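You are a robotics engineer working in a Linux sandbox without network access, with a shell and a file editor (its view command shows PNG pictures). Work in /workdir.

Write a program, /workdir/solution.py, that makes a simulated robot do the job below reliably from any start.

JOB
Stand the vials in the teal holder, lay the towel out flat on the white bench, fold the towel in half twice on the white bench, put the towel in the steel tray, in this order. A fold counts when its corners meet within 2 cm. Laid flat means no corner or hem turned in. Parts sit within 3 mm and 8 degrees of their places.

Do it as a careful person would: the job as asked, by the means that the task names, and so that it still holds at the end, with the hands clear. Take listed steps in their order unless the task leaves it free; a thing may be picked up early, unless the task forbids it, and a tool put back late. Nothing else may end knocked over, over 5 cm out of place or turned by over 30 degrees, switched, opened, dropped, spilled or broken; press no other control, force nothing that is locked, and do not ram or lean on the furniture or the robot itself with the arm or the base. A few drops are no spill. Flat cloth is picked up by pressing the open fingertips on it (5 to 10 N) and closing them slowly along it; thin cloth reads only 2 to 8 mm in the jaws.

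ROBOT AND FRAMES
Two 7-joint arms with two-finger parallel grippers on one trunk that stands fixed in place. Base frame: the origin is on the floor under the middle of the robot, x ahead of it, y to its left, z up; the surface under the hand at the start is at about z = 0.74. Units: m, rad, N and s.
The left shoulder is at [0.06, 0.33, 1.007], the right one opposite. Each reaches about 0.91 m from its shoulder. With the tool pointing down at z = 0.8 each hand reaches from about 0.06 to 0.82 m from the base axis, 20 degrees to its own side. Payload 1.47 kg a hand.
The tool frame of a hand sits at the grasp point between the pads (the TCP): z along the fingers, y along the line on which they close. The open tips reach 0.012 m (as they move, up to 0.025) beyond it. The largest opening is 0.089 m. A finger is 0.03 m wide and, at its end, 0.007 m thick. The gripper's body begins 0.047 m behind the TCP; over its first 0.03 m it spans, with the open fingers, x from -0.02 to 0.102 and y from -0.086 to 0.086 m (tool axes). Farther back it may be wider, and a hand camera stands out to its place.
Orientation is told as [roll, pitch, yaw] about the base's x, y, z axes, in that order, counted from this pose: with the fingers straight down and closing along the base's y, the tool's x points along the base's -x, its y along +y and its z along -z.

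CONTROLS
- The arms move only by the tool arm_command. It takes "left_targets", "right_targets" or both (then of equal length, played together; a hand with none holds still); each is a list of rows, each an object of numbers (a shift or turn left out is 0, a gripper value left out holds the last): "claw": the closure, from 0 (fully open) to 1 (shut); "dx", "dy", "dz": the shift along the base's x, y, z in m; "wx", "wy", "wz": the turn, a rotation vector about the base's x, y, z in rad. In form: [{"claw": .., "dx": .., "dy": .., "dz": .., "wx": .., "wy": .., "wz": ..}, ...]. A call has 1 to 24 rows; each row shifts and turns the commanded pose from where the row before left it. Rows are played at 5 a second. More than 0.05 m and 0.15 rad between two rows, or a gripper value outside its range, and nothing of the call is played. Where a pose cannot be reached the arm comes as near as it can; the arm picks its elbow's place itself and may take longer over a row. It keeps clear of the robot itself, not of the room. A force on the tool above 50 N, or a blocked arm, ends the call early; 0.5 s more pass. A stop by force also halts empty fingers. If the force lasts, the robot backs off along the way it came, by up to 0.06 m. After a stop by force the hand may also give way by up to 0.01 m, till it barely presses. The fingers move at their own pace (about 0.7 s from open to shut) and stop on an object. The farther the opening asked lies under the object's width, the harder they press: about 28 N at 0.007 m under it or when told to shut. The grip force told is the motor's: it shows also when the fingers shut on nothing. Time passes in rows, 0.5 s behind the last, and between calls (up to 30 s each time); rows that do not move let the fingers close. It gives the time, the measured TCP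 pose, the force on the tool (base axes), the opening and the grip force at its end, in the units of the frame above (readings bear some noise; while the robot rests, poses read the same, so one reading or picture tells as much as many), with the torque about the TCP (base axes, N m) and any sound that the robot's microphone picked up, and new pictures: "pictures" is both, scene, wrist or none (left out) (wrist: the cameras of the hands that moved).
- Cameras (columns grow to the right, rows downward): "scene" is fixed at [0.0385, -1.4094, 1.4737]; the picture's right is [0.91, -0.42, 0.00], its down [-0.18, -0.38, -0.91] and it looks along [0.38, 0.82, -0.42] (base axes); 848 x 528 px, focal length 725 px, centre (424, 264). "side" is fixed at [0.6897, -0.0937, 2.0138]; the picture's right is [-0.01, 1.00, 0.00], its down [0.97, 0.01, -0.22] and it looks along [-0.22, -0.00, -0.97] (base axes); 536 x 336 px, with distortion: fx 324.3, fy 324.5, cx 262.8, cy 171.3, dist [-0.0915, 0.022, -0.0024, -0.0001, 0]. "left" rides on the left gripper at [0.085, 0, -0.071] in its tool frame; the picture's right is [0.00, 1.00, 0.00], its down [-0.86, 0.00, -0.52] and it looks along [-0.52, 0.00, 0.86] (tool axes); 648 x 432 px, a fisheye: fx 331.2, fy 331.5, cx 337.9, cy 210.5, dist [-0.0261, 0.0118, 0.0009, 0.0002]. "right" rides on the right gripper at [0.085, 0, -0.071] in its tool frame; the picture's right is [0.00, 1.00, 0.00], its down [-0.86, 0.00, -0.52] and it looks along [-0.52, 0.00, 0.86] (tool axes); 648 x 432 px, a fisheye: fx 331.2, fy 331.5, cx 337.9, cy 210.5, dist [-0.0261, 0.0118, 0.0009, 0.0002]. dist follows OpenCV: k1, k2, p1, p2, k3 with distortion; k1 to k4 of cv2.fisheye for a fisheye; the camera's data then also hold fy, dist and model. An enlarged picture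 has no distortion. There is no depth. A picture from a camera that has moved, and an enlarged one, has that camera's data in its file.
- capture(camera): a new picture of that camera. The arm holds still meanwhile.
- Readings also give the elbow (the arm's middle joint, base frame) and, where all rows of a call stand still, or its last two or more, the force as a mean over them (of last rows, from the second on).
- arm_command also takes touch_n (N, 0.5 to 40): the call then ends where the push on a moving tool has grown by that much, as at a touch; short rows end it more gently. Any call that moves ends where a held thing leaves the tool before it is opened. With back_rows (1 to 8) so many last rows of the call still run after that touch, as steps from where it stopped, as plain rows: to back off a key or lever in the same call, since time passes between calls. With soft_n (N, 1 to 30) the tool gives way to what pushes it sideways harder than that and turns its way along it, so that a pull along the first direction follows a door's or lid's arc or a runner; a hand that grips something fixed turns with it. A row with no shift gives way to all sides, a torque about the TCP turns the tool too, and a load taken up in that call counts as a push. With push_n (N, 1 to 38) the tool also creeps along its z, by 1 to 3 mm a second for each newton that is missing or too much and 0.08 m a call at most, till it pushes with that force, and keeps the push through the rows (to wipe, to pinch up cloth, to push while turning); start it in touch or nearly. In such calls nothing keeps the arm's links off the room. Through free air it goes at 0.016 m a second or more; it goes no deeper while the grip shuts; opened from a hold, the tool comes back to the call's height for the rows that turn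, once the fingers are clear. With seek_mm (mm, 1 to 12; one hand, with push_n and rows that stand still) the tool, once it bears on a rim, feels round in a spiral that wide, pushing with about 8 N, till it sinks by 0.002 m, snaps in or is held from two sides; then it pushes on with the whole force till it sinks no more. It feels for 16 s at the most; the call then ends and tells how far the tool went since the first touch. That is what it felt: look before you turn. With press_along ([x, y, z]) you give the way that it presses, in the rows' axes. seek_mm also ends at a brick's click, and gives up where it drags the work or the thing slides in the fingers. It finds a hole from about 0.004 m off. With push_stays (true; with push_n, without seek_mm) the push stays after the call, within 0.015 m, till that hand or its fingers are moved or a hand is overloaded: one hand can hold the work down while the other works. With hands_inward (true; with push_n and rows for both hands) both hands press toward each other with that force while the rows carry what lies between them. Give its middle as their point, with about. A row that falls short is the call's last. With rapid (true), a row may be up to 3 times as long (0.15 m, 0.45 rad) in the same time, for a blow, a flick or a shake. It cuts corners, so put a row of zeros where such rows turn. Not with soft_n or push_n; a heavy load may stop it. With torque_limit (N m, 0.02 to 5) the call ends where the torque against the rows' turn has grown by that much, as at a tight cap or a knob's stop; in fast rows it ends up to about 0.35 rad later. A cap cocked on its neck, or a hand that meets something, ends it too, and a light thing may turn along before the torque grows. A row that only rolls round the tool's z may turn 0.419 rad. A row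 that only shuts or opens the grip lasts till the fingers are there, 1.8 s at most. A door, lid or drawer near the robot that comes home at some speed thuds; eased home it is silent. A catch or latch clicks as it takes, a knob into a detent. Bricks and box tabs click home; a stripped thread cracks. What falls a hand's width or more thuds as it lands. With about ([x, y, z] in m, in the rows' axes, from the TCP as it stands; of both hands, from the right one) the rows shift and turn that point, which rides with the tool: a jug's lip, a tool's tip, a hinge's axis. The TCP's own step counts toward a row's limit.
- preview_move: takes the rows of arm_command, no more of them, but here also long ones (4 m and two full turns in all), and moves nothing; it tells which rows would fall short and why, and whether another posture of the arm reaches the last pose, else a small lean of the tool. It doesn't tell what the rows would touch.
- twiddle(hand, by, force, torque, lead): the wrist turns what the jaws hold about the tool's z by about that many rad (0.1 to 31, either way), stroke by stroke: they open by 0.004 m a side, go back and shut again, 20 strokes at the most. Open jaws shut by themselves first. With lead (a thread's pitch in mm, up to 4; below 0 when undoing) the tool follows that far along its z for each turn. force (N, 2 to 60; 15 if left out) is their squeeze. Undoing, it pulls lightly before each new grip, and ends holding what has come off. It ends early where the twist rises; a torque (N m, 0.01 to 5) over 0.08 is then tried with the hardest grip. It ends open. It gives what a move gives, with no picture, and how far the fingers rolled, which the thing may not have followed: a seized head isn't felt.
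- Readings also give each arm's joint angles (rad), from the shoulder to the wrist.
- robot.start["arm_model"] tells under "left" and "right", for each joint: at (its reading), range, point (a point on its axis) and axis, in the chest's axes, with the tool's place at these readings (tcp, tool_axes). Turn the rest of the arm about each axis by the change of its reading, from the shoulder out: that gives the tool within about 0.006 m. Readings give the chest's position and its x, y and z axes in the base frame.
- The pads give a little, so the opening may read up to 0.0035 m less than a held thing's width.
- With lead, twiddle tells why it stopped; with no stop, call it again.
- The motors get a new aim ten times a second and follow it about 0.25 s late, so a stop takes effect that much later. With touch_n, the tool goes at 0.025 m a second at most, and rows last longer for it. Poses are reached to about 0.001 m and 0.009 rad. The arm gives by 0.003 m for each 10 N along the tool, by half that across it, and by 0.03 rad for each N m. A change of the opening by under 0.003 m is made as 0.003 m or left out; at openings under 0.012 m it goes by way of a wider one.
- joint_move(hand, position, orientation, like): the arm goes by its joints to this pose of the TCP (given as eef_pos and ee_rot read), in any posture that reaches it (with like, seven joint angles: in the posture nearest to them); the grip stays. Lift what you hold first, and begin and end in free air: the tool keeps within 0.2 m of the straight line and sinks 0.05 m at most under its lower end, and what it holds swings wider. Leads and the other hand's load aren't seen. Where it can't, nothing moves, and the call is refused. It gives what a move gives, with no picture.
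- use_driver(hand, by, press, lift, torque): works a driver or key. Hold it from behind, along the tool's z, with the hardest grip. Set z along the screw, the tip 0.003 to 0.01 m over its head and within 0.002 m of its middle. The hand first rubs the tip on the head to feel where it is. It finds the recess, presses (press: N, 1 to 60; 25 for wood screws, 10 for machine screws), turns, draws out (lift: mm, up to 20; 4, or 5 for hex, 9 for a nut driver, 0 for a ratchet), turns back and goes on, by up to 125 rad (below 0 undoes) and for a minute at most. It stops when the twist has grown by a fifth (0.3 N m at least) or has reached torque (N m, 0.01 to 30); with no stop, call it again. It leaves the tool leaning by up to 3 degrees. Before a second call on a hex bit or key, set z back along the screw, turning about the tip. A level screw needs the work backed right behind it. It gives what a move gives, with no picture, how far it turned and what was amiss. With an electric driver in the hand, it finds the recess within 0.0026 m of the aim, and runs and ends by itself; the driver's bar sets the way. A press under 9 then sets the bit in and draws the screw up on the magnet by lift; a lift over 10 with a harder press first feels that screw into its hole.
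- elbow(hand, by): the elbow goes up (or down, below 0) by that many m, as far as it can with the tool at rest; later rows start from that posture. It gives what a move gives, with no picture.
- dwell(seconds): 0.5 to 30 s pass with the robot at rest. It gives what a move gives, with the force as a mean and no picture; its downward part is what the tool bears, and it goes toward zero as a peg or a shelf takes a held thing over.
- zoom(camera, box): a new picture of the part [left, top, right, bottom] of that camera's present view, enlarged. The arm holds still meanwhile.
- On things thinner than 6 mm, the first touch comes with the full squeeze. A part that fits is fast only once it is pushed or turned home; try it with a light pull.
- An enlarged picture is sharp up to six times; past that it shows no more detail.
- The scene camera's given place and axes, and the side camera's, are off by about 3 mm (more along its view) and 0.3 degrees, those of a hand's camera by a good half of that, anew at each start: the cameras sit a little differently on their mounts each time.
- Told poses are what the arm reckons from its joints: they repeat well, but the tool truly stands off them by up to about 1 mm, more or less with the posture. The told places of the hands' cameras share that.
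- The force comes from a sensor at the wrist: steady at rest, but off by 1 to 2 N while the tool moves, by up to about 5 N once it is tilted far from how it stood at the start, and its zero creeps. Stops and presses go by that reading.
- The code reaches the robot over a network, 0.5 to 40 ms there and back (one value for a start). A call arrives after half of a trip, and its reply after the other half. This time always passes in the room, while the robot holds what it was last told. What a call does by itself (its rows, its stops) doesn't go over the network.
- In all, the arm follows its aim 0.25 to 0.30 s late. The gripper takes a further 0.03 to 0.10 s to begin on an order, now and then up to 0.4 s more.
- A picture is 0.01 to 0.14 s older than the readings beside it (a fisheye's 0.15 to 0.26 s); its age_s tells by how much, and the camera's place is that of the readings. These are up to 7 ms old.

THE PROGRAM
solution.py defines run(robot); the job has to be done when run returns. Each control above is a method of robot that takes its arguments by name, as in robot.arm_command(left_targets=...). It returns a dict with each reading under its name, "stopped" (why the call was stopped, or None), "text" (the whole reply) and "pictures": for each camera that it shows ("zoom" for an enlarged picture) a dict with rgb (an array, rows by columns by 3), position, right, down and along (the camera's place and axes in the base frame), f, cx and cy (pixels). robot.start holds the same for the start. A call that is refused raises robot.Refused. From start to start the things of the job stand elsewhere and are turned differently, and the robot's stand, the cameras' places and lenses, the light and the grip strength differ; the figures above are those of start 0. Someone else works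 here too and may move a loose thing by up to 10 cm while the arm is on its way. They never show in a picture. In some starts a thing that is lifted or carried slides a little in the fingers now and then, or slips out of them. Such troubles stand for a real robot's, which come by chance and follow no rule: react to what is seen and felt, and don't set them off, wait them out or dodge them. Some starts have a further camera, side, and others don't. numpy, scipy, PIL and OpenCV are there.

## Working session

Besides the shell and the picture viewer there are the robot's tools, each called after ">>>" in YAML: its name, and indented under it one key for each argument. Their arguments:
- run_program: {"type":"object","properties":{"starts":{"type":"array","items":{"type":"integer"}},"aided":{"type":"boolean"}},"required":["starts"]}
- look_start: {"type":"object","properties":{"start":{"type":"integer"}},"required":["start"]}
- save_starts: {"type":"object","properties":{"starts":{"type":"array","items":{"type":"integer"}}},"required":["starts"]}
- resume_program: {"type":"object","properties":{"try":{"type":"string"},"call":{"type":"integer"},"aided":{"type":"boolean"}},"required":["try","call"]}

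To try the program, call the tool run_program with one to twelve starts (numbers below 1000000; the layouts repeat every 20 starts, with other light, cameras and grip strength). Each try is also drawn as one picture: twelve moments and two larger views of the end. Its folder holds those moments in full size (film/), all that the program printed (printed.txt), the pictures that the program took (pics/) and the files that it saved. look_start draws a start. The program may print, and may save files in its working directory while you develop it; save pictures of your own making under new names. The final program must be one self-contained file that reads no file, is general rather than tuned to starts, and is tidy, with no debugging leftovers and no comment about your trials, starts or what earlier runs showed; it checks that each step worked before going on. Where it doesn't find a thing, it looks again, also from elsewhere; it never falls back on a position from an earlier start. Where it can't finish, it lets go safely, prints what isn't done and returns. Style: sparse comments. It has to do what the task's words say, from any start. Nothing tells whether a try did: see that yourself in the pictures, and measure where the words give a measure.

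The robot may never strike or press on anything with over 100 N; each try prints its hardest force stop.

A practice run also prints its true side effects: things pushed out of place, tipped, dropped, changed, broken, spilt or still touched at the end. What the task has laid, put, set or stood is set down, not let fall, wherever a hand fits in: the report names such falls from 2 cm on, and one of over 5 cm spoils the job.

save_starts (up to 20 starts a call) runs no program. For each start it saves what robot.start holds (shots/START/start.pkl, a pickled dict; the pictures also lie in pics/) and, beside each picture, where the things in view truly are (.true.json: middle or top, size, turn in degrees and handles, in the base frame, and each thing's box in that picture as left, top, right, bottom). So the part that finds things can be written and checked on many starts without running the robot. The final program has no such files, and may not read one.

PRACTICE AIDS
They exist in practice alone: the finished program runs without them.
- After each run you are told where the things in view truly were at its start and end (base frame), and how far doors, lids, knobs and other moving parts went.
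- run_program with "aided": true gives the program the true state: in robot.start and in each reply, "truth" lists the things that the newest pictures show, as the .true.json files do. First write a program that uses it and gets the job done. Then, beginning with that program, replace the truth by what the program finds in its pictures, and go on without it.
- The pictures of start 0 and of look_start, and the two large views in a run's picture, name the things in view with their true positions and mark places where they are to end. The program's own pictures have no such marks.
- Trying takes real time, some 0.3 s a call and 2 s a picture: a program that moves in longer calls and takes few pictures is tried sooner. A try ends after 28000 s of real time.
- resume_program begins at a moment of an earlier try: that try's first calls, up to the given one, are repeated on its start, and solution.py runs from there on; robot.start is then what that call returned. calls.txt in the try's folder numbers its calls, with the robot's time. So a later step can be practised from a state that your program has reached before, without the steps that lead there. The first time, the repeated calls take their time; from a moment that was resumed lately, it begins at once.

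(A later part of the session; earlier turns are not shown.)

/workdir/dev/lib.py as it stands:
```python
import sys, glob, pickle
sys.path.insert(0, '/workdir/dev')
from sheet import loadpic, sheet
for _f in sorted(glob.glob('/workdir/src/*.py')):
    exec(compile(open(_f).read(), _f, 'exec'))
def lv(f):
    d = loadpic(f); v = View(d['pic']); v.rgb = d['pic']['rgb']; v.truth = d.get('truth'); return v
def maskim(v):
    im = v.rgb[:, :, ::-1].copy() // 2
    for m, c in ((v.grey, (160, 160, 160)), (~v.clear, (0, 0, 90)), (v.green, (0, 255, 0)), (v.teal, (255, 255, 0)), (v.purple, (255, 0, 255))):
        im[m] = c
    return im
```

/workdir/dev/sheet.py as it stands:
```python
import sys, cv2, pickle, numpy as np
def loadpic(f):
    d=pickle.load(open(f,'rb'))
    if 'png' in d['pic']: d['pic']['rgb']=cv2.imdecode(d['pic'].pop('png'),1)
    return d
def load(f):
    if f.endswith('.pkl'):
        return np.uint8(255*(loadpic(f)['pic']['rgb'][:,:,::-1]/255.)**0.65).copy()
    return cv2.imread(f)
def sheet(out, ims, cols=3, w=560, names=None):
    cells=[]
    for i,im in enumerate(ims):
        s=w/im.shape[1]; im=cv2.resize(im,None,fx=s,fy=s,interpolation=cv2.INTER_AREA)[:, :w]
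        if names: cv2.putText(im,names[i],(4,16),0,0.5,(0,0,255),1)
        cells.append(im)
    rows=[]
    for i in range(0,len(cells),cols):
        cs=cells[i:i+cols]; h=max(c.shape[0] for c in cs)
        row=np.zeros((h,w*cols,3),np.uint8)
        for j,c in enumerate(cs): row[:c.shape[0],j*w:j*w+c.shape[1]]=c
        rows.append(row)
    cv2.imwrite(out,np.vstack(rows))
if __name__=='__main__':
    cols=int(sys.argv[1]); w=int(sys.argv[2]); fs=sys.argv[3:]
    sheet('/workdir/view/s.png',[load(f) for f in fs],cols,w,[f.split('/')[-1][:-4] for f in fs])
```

```bash
cd /workdir && for s in 664 679; do sed -n '/== spread/,$p' runs/107_start$s/log.txt | grep -E "NOTE|TRUE|widths|apart|take |!!|cloth" | sed 's/quad.*//; s/ d \[.*//; s/t=.*!!/!!/' | cut -c1-170; echo; done; SKIP=3 COLS=5 python3 dev/story.py runs/107_start664 runs/107_start679
```

```text
  # NOTE diag
  # take left [0.5983 0.3332] [0.5986 0.3382] 4.7 [ 0. -0.]
  # take right [0.5274 0.0691] [0.5176 0.0702] -2.1 [0. 0.]
  # widths [0.002, 0.0028]
61 arm_command 10s !! stopped in row 5 (right hand): the force on the tool changed by as much as was asked; the commanded pose now lies on the row's line,as far along as 
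  # apart 0.38229204016285856 [ 0.  -2.6  0. ] [-0.1  2.8 -0.5] 0.002 0.0028
  # cloth share 0.243 whole 1 ragged 0.024 sides [0.247 0.157 0.351 0.127] missing [0.078 0.022 0.007 0.026] 
  #   TRUE n68 open 0.25 top 0.781 [[0.639, -0.092, 0.743], [0.736, -0.231, 0.744], [0.589, -0.068, 0.741], [0.759, 0.156, 0.75]]
  # NOTE hem
  # take left [0.7583 0.1506] [0.7573 0.1537] 4.12 [0.0559 0.0829]
  # take right [ 0.5948 -0.0697] [ 0.5917 -0.073 ] -5.35 [ 0.0161 -0.0119]
  # widths [0.0116, 0.0028]
81 arm_command 12s !! stopped in row 11 (right hand): the force on the tool changed by as much as was asked; the commanded pose now lies on the row's line,as far along as
  # apart 0.30152443449689237 [-0.1 -0.8 -0.1] [-0.2  1.1  0.1] 0.0112 0.0028
84 arm_command 5s !! stopped in row 4 (left hand): the force on the tool changed by as much as was asked; the commanded pose now lies on the row's line,as far along as th
  # apart 0.3086212841124833 [-0.2 -2.  -0.2] [-0.1  2.3  0.4] 0.0108 0.0028
  # cloth share 0.694 whole 1 ragged 0.043 sides [0.242 0.29  0.351 0.321] missing [0.018 0.001 0.014 0.018] 
  #   TRUE n88 open 0.70 top 0.779 [[0.612, 0.213, 0.741], [0.747, -0.098, 0.741], [0.409, -0.15, 0.741], [0.452, 0.163, 0.744]]
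  # NOTE hem
  # take left [0.6126 0.2092] [0.6203 0.2153] 5.12 [-0.0184 -0.0079]
  # take right [ 0.7469 -0.1029] [ 0.7566 -0.0976] -4.31 [ 0.1318 -0.357 ]
  # widths [0.0068, 0.0024]
100 arm_command 13s !! stopped in row 9 (left hand): the held thing left the tool; the commanded pose is now the measured one
  # cloth share 0.451 whole 1 ragged 0.027 sides [0.451 0.157 0.41  0.151] missing [0.039 0.022 0.037 0.036] 
  #   TRUE n117 open 0.48 top 0.776 [[0.665, -0.016, 0.741], [0.758, -0.158, 0.741], [0.581, 0.008, 0.741], [0.417, 0.177, 0.742]]
  # NOTE diag
  # take left [0.4151 0.1723] [0.4171 0.1733] 2.49 [0. 0.]
  # take right [ 0.7592 -0.1586] [ 0.7514 -0.1584] -0.72 [ 0. -0.]
  # widths [0.0028, 0.002]
  # apart 0.4117557642897037 [-0.2 -0.1 -0.2] [-0.2  0.4 -0.4] 0.0028 0.002
  # cloth share 0.493 whole 1 ragged 0.062 sides [0.376 0.039 0.388 0.16 ] missing [0.039 0.02  0.025 0.005] 
  #   TRUE n137 open 0.50 top 0.772 [[0.483, -0.012, 0.746], [0.706, -0.251, 0.759], [0.514, -0.039, 0.745], [0.735, 0.221, 0.752]]
  # NOTE shake
  # take right [ 0.4888 -0.0163] [ 0.4872 -0.0124] -3.0 [0. 0.]
  # widths [0.0032]
  # cloth share 0.214 whole 1 ragged 0.020 sides [0.297 0.142 0.225 0.138] missing [0.015 0.022 0.04  0.053] 
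  #   TRUE n164 open 0.22 top 0.784 [[0.697, -0.144, 0.742], [0.558, -0.008, 0.754], [0.719, -0.156, 0.755], [0.571, 0.044, 0.754]]

  # NOTE diag
  # take left [0.5437 0.4852] [0.5441 0.4883] 4.86 [0. 0.]
  # take right [0.4797 0.2208] [0.4675 0.2168] -2.04 [0.0538 0.1073]
  # widths [0.0032, 0.0026]
  # apart 0.3917822965927024 [ 0.1  0.1 -0.3] [ 0.2  0.3 -0.7] 0.0032 0.0019
65 arm_command 28s !! stopped in row 24 (right hand): the held thing left the tool; the commanded pose is now the measured one
71 arm_command 5s !! left hand out of reach,approached as far as the arm can: row 3 (row 3: joint 1 at its end (1 is at the shoulder); short by 0.011 m and 0.017 rad)
  # cloth share 0.348 whole 1 ragged 0.030 sides [0.322 0.135 0.251 0.151] missing [0.006 0.032 0.024 0.005] 
  #   TRUE n80 open 0.38 top 0.781 [[0.524, 0.141, 0.741], [0.392, -0.002, 0.741], [0.593, 0.125, 0.741], [0.705, 0.241, 0.741]]
  # NOTE hem
  # take left [0.7023 0.2392] [0.7065 0.2383] 3.72 [ 0.011  -0.0167]
  # take right [0.4611 0.0806] [0.4584 0.097 ] -3.98 [0. 0.]
  # widths [0.0029, 0.0045]
92 arm_command 7s !! stopped in row 5 (left hand): the force on the tool changed by as much as was asked; the commanded pose now lies on the row's line,as far along as th
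  # apart 0.28697648231689754 [-0.1 -2.4 -0.2] [-0.4  2.5 -0.6] 0.0029 0.0045
95 arm_command 6s !! stopped in row 4 (right hand): the force on the tool changed by as much as was asked; the commanded pose now lies on the row's line,as far along as t
  # apart 0.29207563886026794 [-0.4 -3.3  0.4] [ 0.2  4.  -0.8] 0.0029 0.0045
  # cloth share 0.470 whole 1 ragged 0.029 sides [0.249 0.29  0.311 0.215] missing [0.042 0.036 0.009 0.011] 
  #   TRUE n99 open 0.48 top 0.774 [[0.547, -0.045, 0.741], [0.499, -0.093, 0.744], [0.625, 0.097, 0.741], [0.391, 0.227, 0.748]]
  # NOTE hem
  # take left [0.3886 0.2272] [0.387  0.2287] 4.43 [ 0. -0.]
  # take right [0.6192 0.0989] [0.6241 0.1006] -2.57 [0. 0.]
  # widths [0.0102, 0.0026]
111 arm_command 4s !! stopped in row 3 (left hand): the force on the tool changed by as much as was asked; the commanded pose now lies on the row's line,as far along as t
  # apart 0.23503482352427746 [ 0.2 -3.8  0. ] [-0.5  3.9 -0.6] 0.0038 0.0026
114 arm_command 6s !! stopped in row 3 (right hand): the force on the tool changed by as much as was asked; the commanded pose now lies on the row's line,as far along as 
  # apart 0.23406084199656563 [ 0.1 -2.4  0.7] [-0.4  2.7 -0.2] 0.0045 0.0026
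  # cloth share 0.728 whole 1 ragged 0.033 sides [0.347 0.295 0.283 0.307] missing [0.028 0.011 0.016 0.023] 
  #   TRUE n118 open 0.74 top 0.782 [[0.5, 0.197, 0.741], [0.417, -0.032, 0.741], [0.749, -0.049, 0.743], [0.752, 0.193, 0.741]]
  # NOTE hem
  # take left [0.4551 0.2312] [0.4561 0.2306] 5.31 [0. 0.]
  # take right [ 0.4194 -0.0472] [ 0.4175 -0.0483] -2.22 [0. 0.]
  # widths [0.0016, 0.0029]
130 arm_command 12s !! stopped in row 8 (left hand): the force on the tool changed by as much as was asked; the commanded pose now lies on the row's line,as far along as 
  # apart 0.29257343544659303 [-0.3 -1.8 -0.2] [-0.1  2.2 -0.4] 0.0016 0.0029
133 arm_command 6s !! stopped in row 3 (right hand): the force on the tool changed by as much as was asked; the commanded pose now lies on the row's line,as far along as 
  # apart 0.29554677760534376 [-0.5 -1.8  0.2] [-0.2  2.8  0.4] 0.0016 0.0029
  # cloth share 0.631 whole 1 ragged 0.027 sides [0.325 0.324 0.262 0.247] missing [0.015 0.012 0.014 0.013] 
  #   TRUE n139 open 0.64 top 0.783 [[0.458, 0.257, 0.742], [0.385, -0.059, 0.747], [0.692, -0.03, 0.743], [0.607, 0.206, 0.741]]
  # NOTE hem
  # take left [0.4363 0.2672] [0.409  0.2602] 4.52 [ 0.0196 -0.0038]
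  # take right [ 0.3731 -0.0606] [ 0.3733 -0.0596] -4.9 [ 0.0196 -0.0038]
  # widths [0.0026, 0.0029]
150 arm_command 6s !! stopped in row 5 (right hand): the force on the tool changed by as much as was asked; the commanded pose now lies on the row's line,as far along as 
  # apart 0.3034280716102401 [-0.1 -2.1 -0.7] [ 0.1  2.2 -0.6] 0.0026 0.0029
153 arm_command 4s !! stopped in row 3 (left hand): the force on the tool changed by as much as was asked; the commanded pose now lies on the row's line,as far along as t
  # apart 0.3057321646677197 [ 0.  -2.4  0. ] [ 0.1  2.6 -0.4] 0.0026 0.0029
  # cloth share 0.694 whole 1 ragged 0.039 sides [0.336 0.341 0.271 0.26 ] missing [0.007 0.003 0.016 0.011] 
  #   TRUE n157 open 0.71 top 0.783 [[0.421, 0.254, 0.741], [0.366, -0.085, 0.75], [0.677, -0.052, 0.743], [0.595, 0.199, 0.744]]
```

View /workdir/view/s.png

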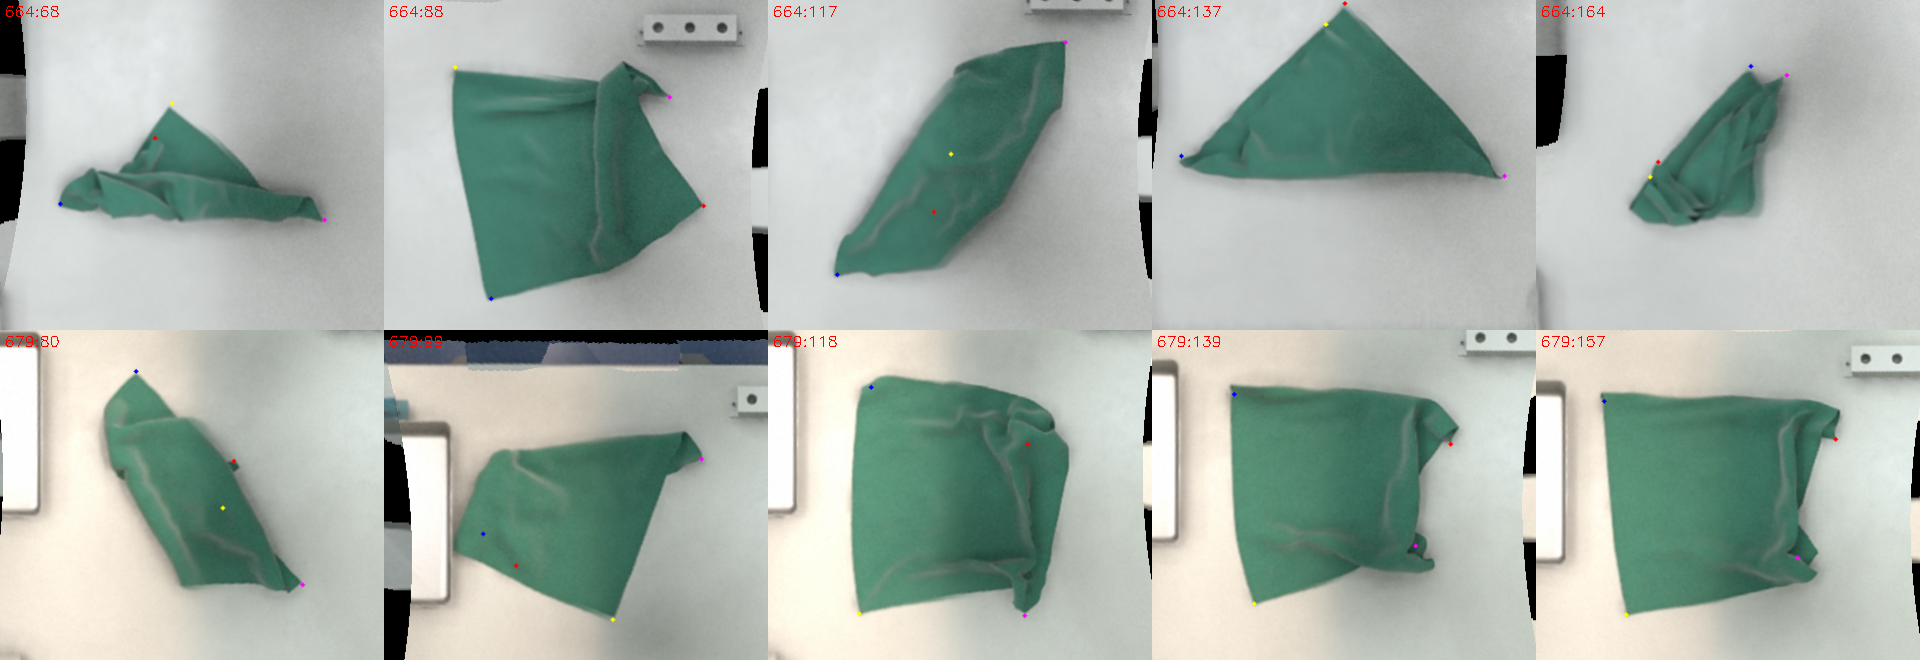

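```bash
cd /workdir; cat dev/peeks.py; for s in 666 691; do sed -n '/== stow/,$p' runs/107_start$s/log.txt | grep -E "peek|TRUE|widths|handed|corner|!!" | sed 's/quad.*//; s/open.*top//; s/t=.*!!/!!/' | cut -c1-170 | head -36; echo; done; sed -n '/== stow/,$p' runs/107_start666/log.txt | grep -B5 -A1 handed | cut -c1-150
```

```text
# peeks.py kinds cols width dirs : zoom pictures of the given peek kinds (kind[:index])
import sys, re
sys.path.insert(0, '/workdir/dev')
from sheet import *
kinds = sys.argv[1].split(','); cols = int(sys.argv[2]); w = int(sys.argv[3]); ims = []; names = []
for d in sys.argv[4:]:
    P = re.findall(r'peek (\w+) (\d+)', open(d + '/log.txt').read())
    for k in kinds:
        k, i, back = (k.split(':') + ['0', '0'])[:3]
        ns = [int(n) for kk, n in P if kk == k]
        try:
            n = ns[int(i)] - int(back); ims.append(load('%s/p%03d_zoom.pkl' % (d, n))); names.append('%s:%d %s' % (d.split('start')[-1], n, k))
        except (IndexError, OSError): pass
sheet('/workdir/view/s.png', ims, cols, w, names)
  # widths [0.006]
  #   peek raised 156 [0.0161, 0.006]
  #   TRUE n156  0.805 [[0.652, 0.085, 0.746], [0.642, 0.087, 0.75], [0.651, 0.093, 0.741], [0.651, 0.095, 0.742]] d [2, 9, 11, 11, 14, 14]
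  # pack corner [0.4831 0.091 ] [0.4771 0.0783]
  #   peek entry 162 [0.0703, 0.006]
  #   TRUE n162  0.803 [[0.652, 0.085, 0.746], [0.641, 0.087, 0.75], [0.651, 0.093, 0.741], [0.651, 0.095, 0.742]] d [2, 9, 11, 12, 15, 15]
163 arm_command 8s !! stopped in row 5 (left hand): the force on the tool passed its limit at 50 N (the readings are from after the stop); the commanded pose is now the m
  #   peek entry 167 [0.0703, 0.006]
  #   TRUE n167  0.803 [[0.59, 0.09, 0.748], [0.578, 0.089, 0.752], [0.598, 0.101, 0.741], [0.597, 0.102, 0.742]] d [2, 13, 15, 15, 25, 26]
  #   peek scooped 171 [0.0701, 0.0048]
  #   TRUE n171  0.781 [[0.668, 0.073, 0.749], [0.656, 0.076, 0.752], [0.679, 0.08, 0.741], [0.679, 0.082, 0.742]] d [2, 13, 15, 16, 26, 26]
  # widths [0.0043, 0.0048]
  # handed [0.0036, 0.0019]
  # handed [0.0036, 0.0031]
  #   peek hang 183 [0.0156, 0.0031]
  #   TRUE n183  0.827 [[0.389, -0.186, 0.748], [0.388, -0.198, 0.751], [0.38, -0.174, 0.741], [0.379, -0.174, 0.742]] d [1, 12, 17, 17, 27, 27]
  #   TRUE n190  0.763 [[0.385, -0.32, 0.753], [0.383, -0.334, 0.755], [0.373, -0.308, 0.745], [0.373, -0.307, 0.747]] d [2, 14, 19, 19, 30, 30]
  #   peek lying 191 [0.0156, 0.0156]
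  #   TRUE n191  0.763 [[0.385, -0.32, 0.753], [0.383, -0.334, 0.755], [0.373, -0.308, 0.745], [0.373, -0.307, 0.747]] d [2, 14, 19, 19, 30, 30]

  # widths [0.0068]
  #   peek raised 147 [0.016, 0.0068]
  #   TRUE n147  0.802 [[0.71, 0.09, 0.75], [0.702, 0.094, 0.754], [0.71, 0.099, 0.741], [0.711, 0.103, 0.742]] d [4, 10, 13, 15, 16, 17]
  # pack corner [0.5334 0.0956] [0.5302 0.0853]
  #   peek entry 153 [0.07, 0.0068]
  #   TRUE n153  0.802 [[0.709, 0.09, 0.75], [0.701, 0.094, 0.754], [0.709, 0.099, 0.741], [0.71, 0.103, 0.742]] d [4, 10, 13, 15, 16, 17]
  #   peek scooped 157 [0.07, 0.0068]
  #   TRUE n157  0.785 [[0.714, 0.088, 0.75], [0.706, 0.093, 0.753], [0.715, 0.098, 0.741], [0.716, 0.101, 0.742]] d [3, 10, 13, 15, 16, 17]
  # widths [0.0108, 0.0068]
  #   peek entry 162 [0.07, 0.0068]
  #   TRUE n162  0.801 [[0.709, 0.09, 0.75], [0.697, 0.095, 0.753], [0.71, 0.099, 0.741], [0.711, 0.103, 0.742]] d [4, 13, 13, 15, 18, 20]
  #   peek scooped 166 [0.07, 0.0068]
  #   TRUE n166  0.786 [[0.713, 0.09, 0.75], [0.701, 0.094, 0.753], [0.715, 0.099, 0.741], [0.716, 0.102, 0.742]] d [3, 13, 13, 15, 19, 20]
  # widths [0.0108, 0.0068]
  #   peek entry 171 [0.0704, 0.0068]
  #   TRUE n171  0.801 [[0.707, 0.092, 0.75], [0.695, 0.097, 0.753], [0.708, 0.101, 0.741], [0.709, 0.105, 0.742]] d [4, 13, 13, 15, 18, 20]
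  #   peek scooped 175 [0.0704, 0.0068]
  #   TRUE n175  0.788 [[0.71, 0.092, 0.75], [0.698, 0.096, 0.753], [0.712, 0.101, 0.741], [0.713, 0.104, 0.742]] d [3, 13, 13, 15, 19, 20]
  # widths [0.0108, 0.0068]
  #   TRUE n183  0.758 [[0.706, 0.093, 0.75], [0.694, 0.097, 0.753], [0.709, 0.103, 0.741], [0.71, 0.107, 0.742]] d [4, 13, 14, 17, 20, 22]
  # widths [0.004]
  #   peek raised 195 [0.016, 0.0036]
  #   TRUE n195  0.805 [[0.698, 0.084, 0.75], [0.686, 0.087, 0.752], [0.7, 0.103, 0.741], [0.701, 0.106, 0.742]] d [3, 13, 21, 24, 24, 26]
  # pack corner [0.5228 0.0943] [0.5211 0.0805]
  #   peek entry 201 [0.07, 0.0036]
  #   TRUE n201  0.804 [[0.697, 0.084, 0.75], [0.685, 0.087, 0.752], [0.699, 0.102, 0.741], [0.7, 0.106, 0.742]] d [4, 13, 20, 23, 24, 26]
  #   peek scooped 205 [0.07, 0.0036]
  #   TRUE n205  0.788 [[0.701, 0.083, 0.75], [0.689, 0.087, 0.752], [0.704, 0.102, 0.741], [0.706, 0.105, 0.742]] d [4, 13, 21, 24, 24, 27]
  # widths [0.0044, 0.0036]
  # handed [0.004, 0.0032]
  #   peek hang 215 [0.016, 0.0032]
  #   TRUE n215  0.848 [[0.503, -0.159, 0.749], [0.496, -0.174, 0.751], [0.484, -0.158, 0.741], [0.481, -0.157, 0.742]] d [3, 17, 21, 22, 23, 24]
  #   TRUE n222  0.767 [[0.506, -0.29, 0.754], [0.499, -0.305, 0.755], [0.483, -0.289, 0.745], [0.483, -0.29, 0.747]] d [2, 17, 23, 24, 25, 25]
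  #   peek lying 223 [0.016, 0.0164]
  #   TRUE n223  0.767 [[0.506, -0.29, 0.754], [0.499, -0.305, 0.755], [0.483, -0.289, 0.745], [0.483, -0.29, 0.747]] d [2, 17, 23, 24, 25, 25]

172 arm_command 12s t=298.7 L n8 [0.502,0.0596,0.7688] r[0.81,-0.01,-2.04] F[-1.4,-6.2,6.2] w0.0043 g5 j7 1.38 
  # widths [0.0043, 0.0048]
173 arm_command 17s t=300.9 L n8 [0.5297,0.0566,0.8126] r[0.11,-0.35,-1.58] F[0.9,1.3,0.1] w0.0036 g3 j7 1.80 R n8 [0.5312,-0.0692,0.8255] r[-0.09,-0.
174 arm_command 5s t=302.0 R n1 [0.5308,-0.0688,0.8256] r[-0.09,-0.09,1.59] F[-0.4,-0.2,0.5] w0.0499 g0 j7 2.12 
175 arm_command 12s t=305.5 R n10 [0.5305,-0.0227,0.8119] r[-0.09,-0.09,1.59] F[-0.2,-0.6,0.5] w0.0019 g28 j7 2.23 
  # handed [0.0036, 0.0019]
176 arm_command 4s t=306.6 R n1 [0.5306,-0.0228,0.8119] r[-0.09,-0.09,1.59] F[-0.2,-0.5,0.7] w0.0504 g0 j7 2.23 
177 arm_command 11s t=309.4 R n6 [0.5303,-0.0226,0.8022] r[-0.09,-0.09,1.59] F[-0.3,-0.2,0.5] w0.0031 g28 j7 2.24 
  # handed [0.0036, 0.0031]
178 arm_command 9s t=311.3 L n6 [0.5295,0.0575,0.9221] r[0.11,-0.35,-1.58] F[0.5,1.6,-0.3] w0.0396 g0 j7 1.83 
```

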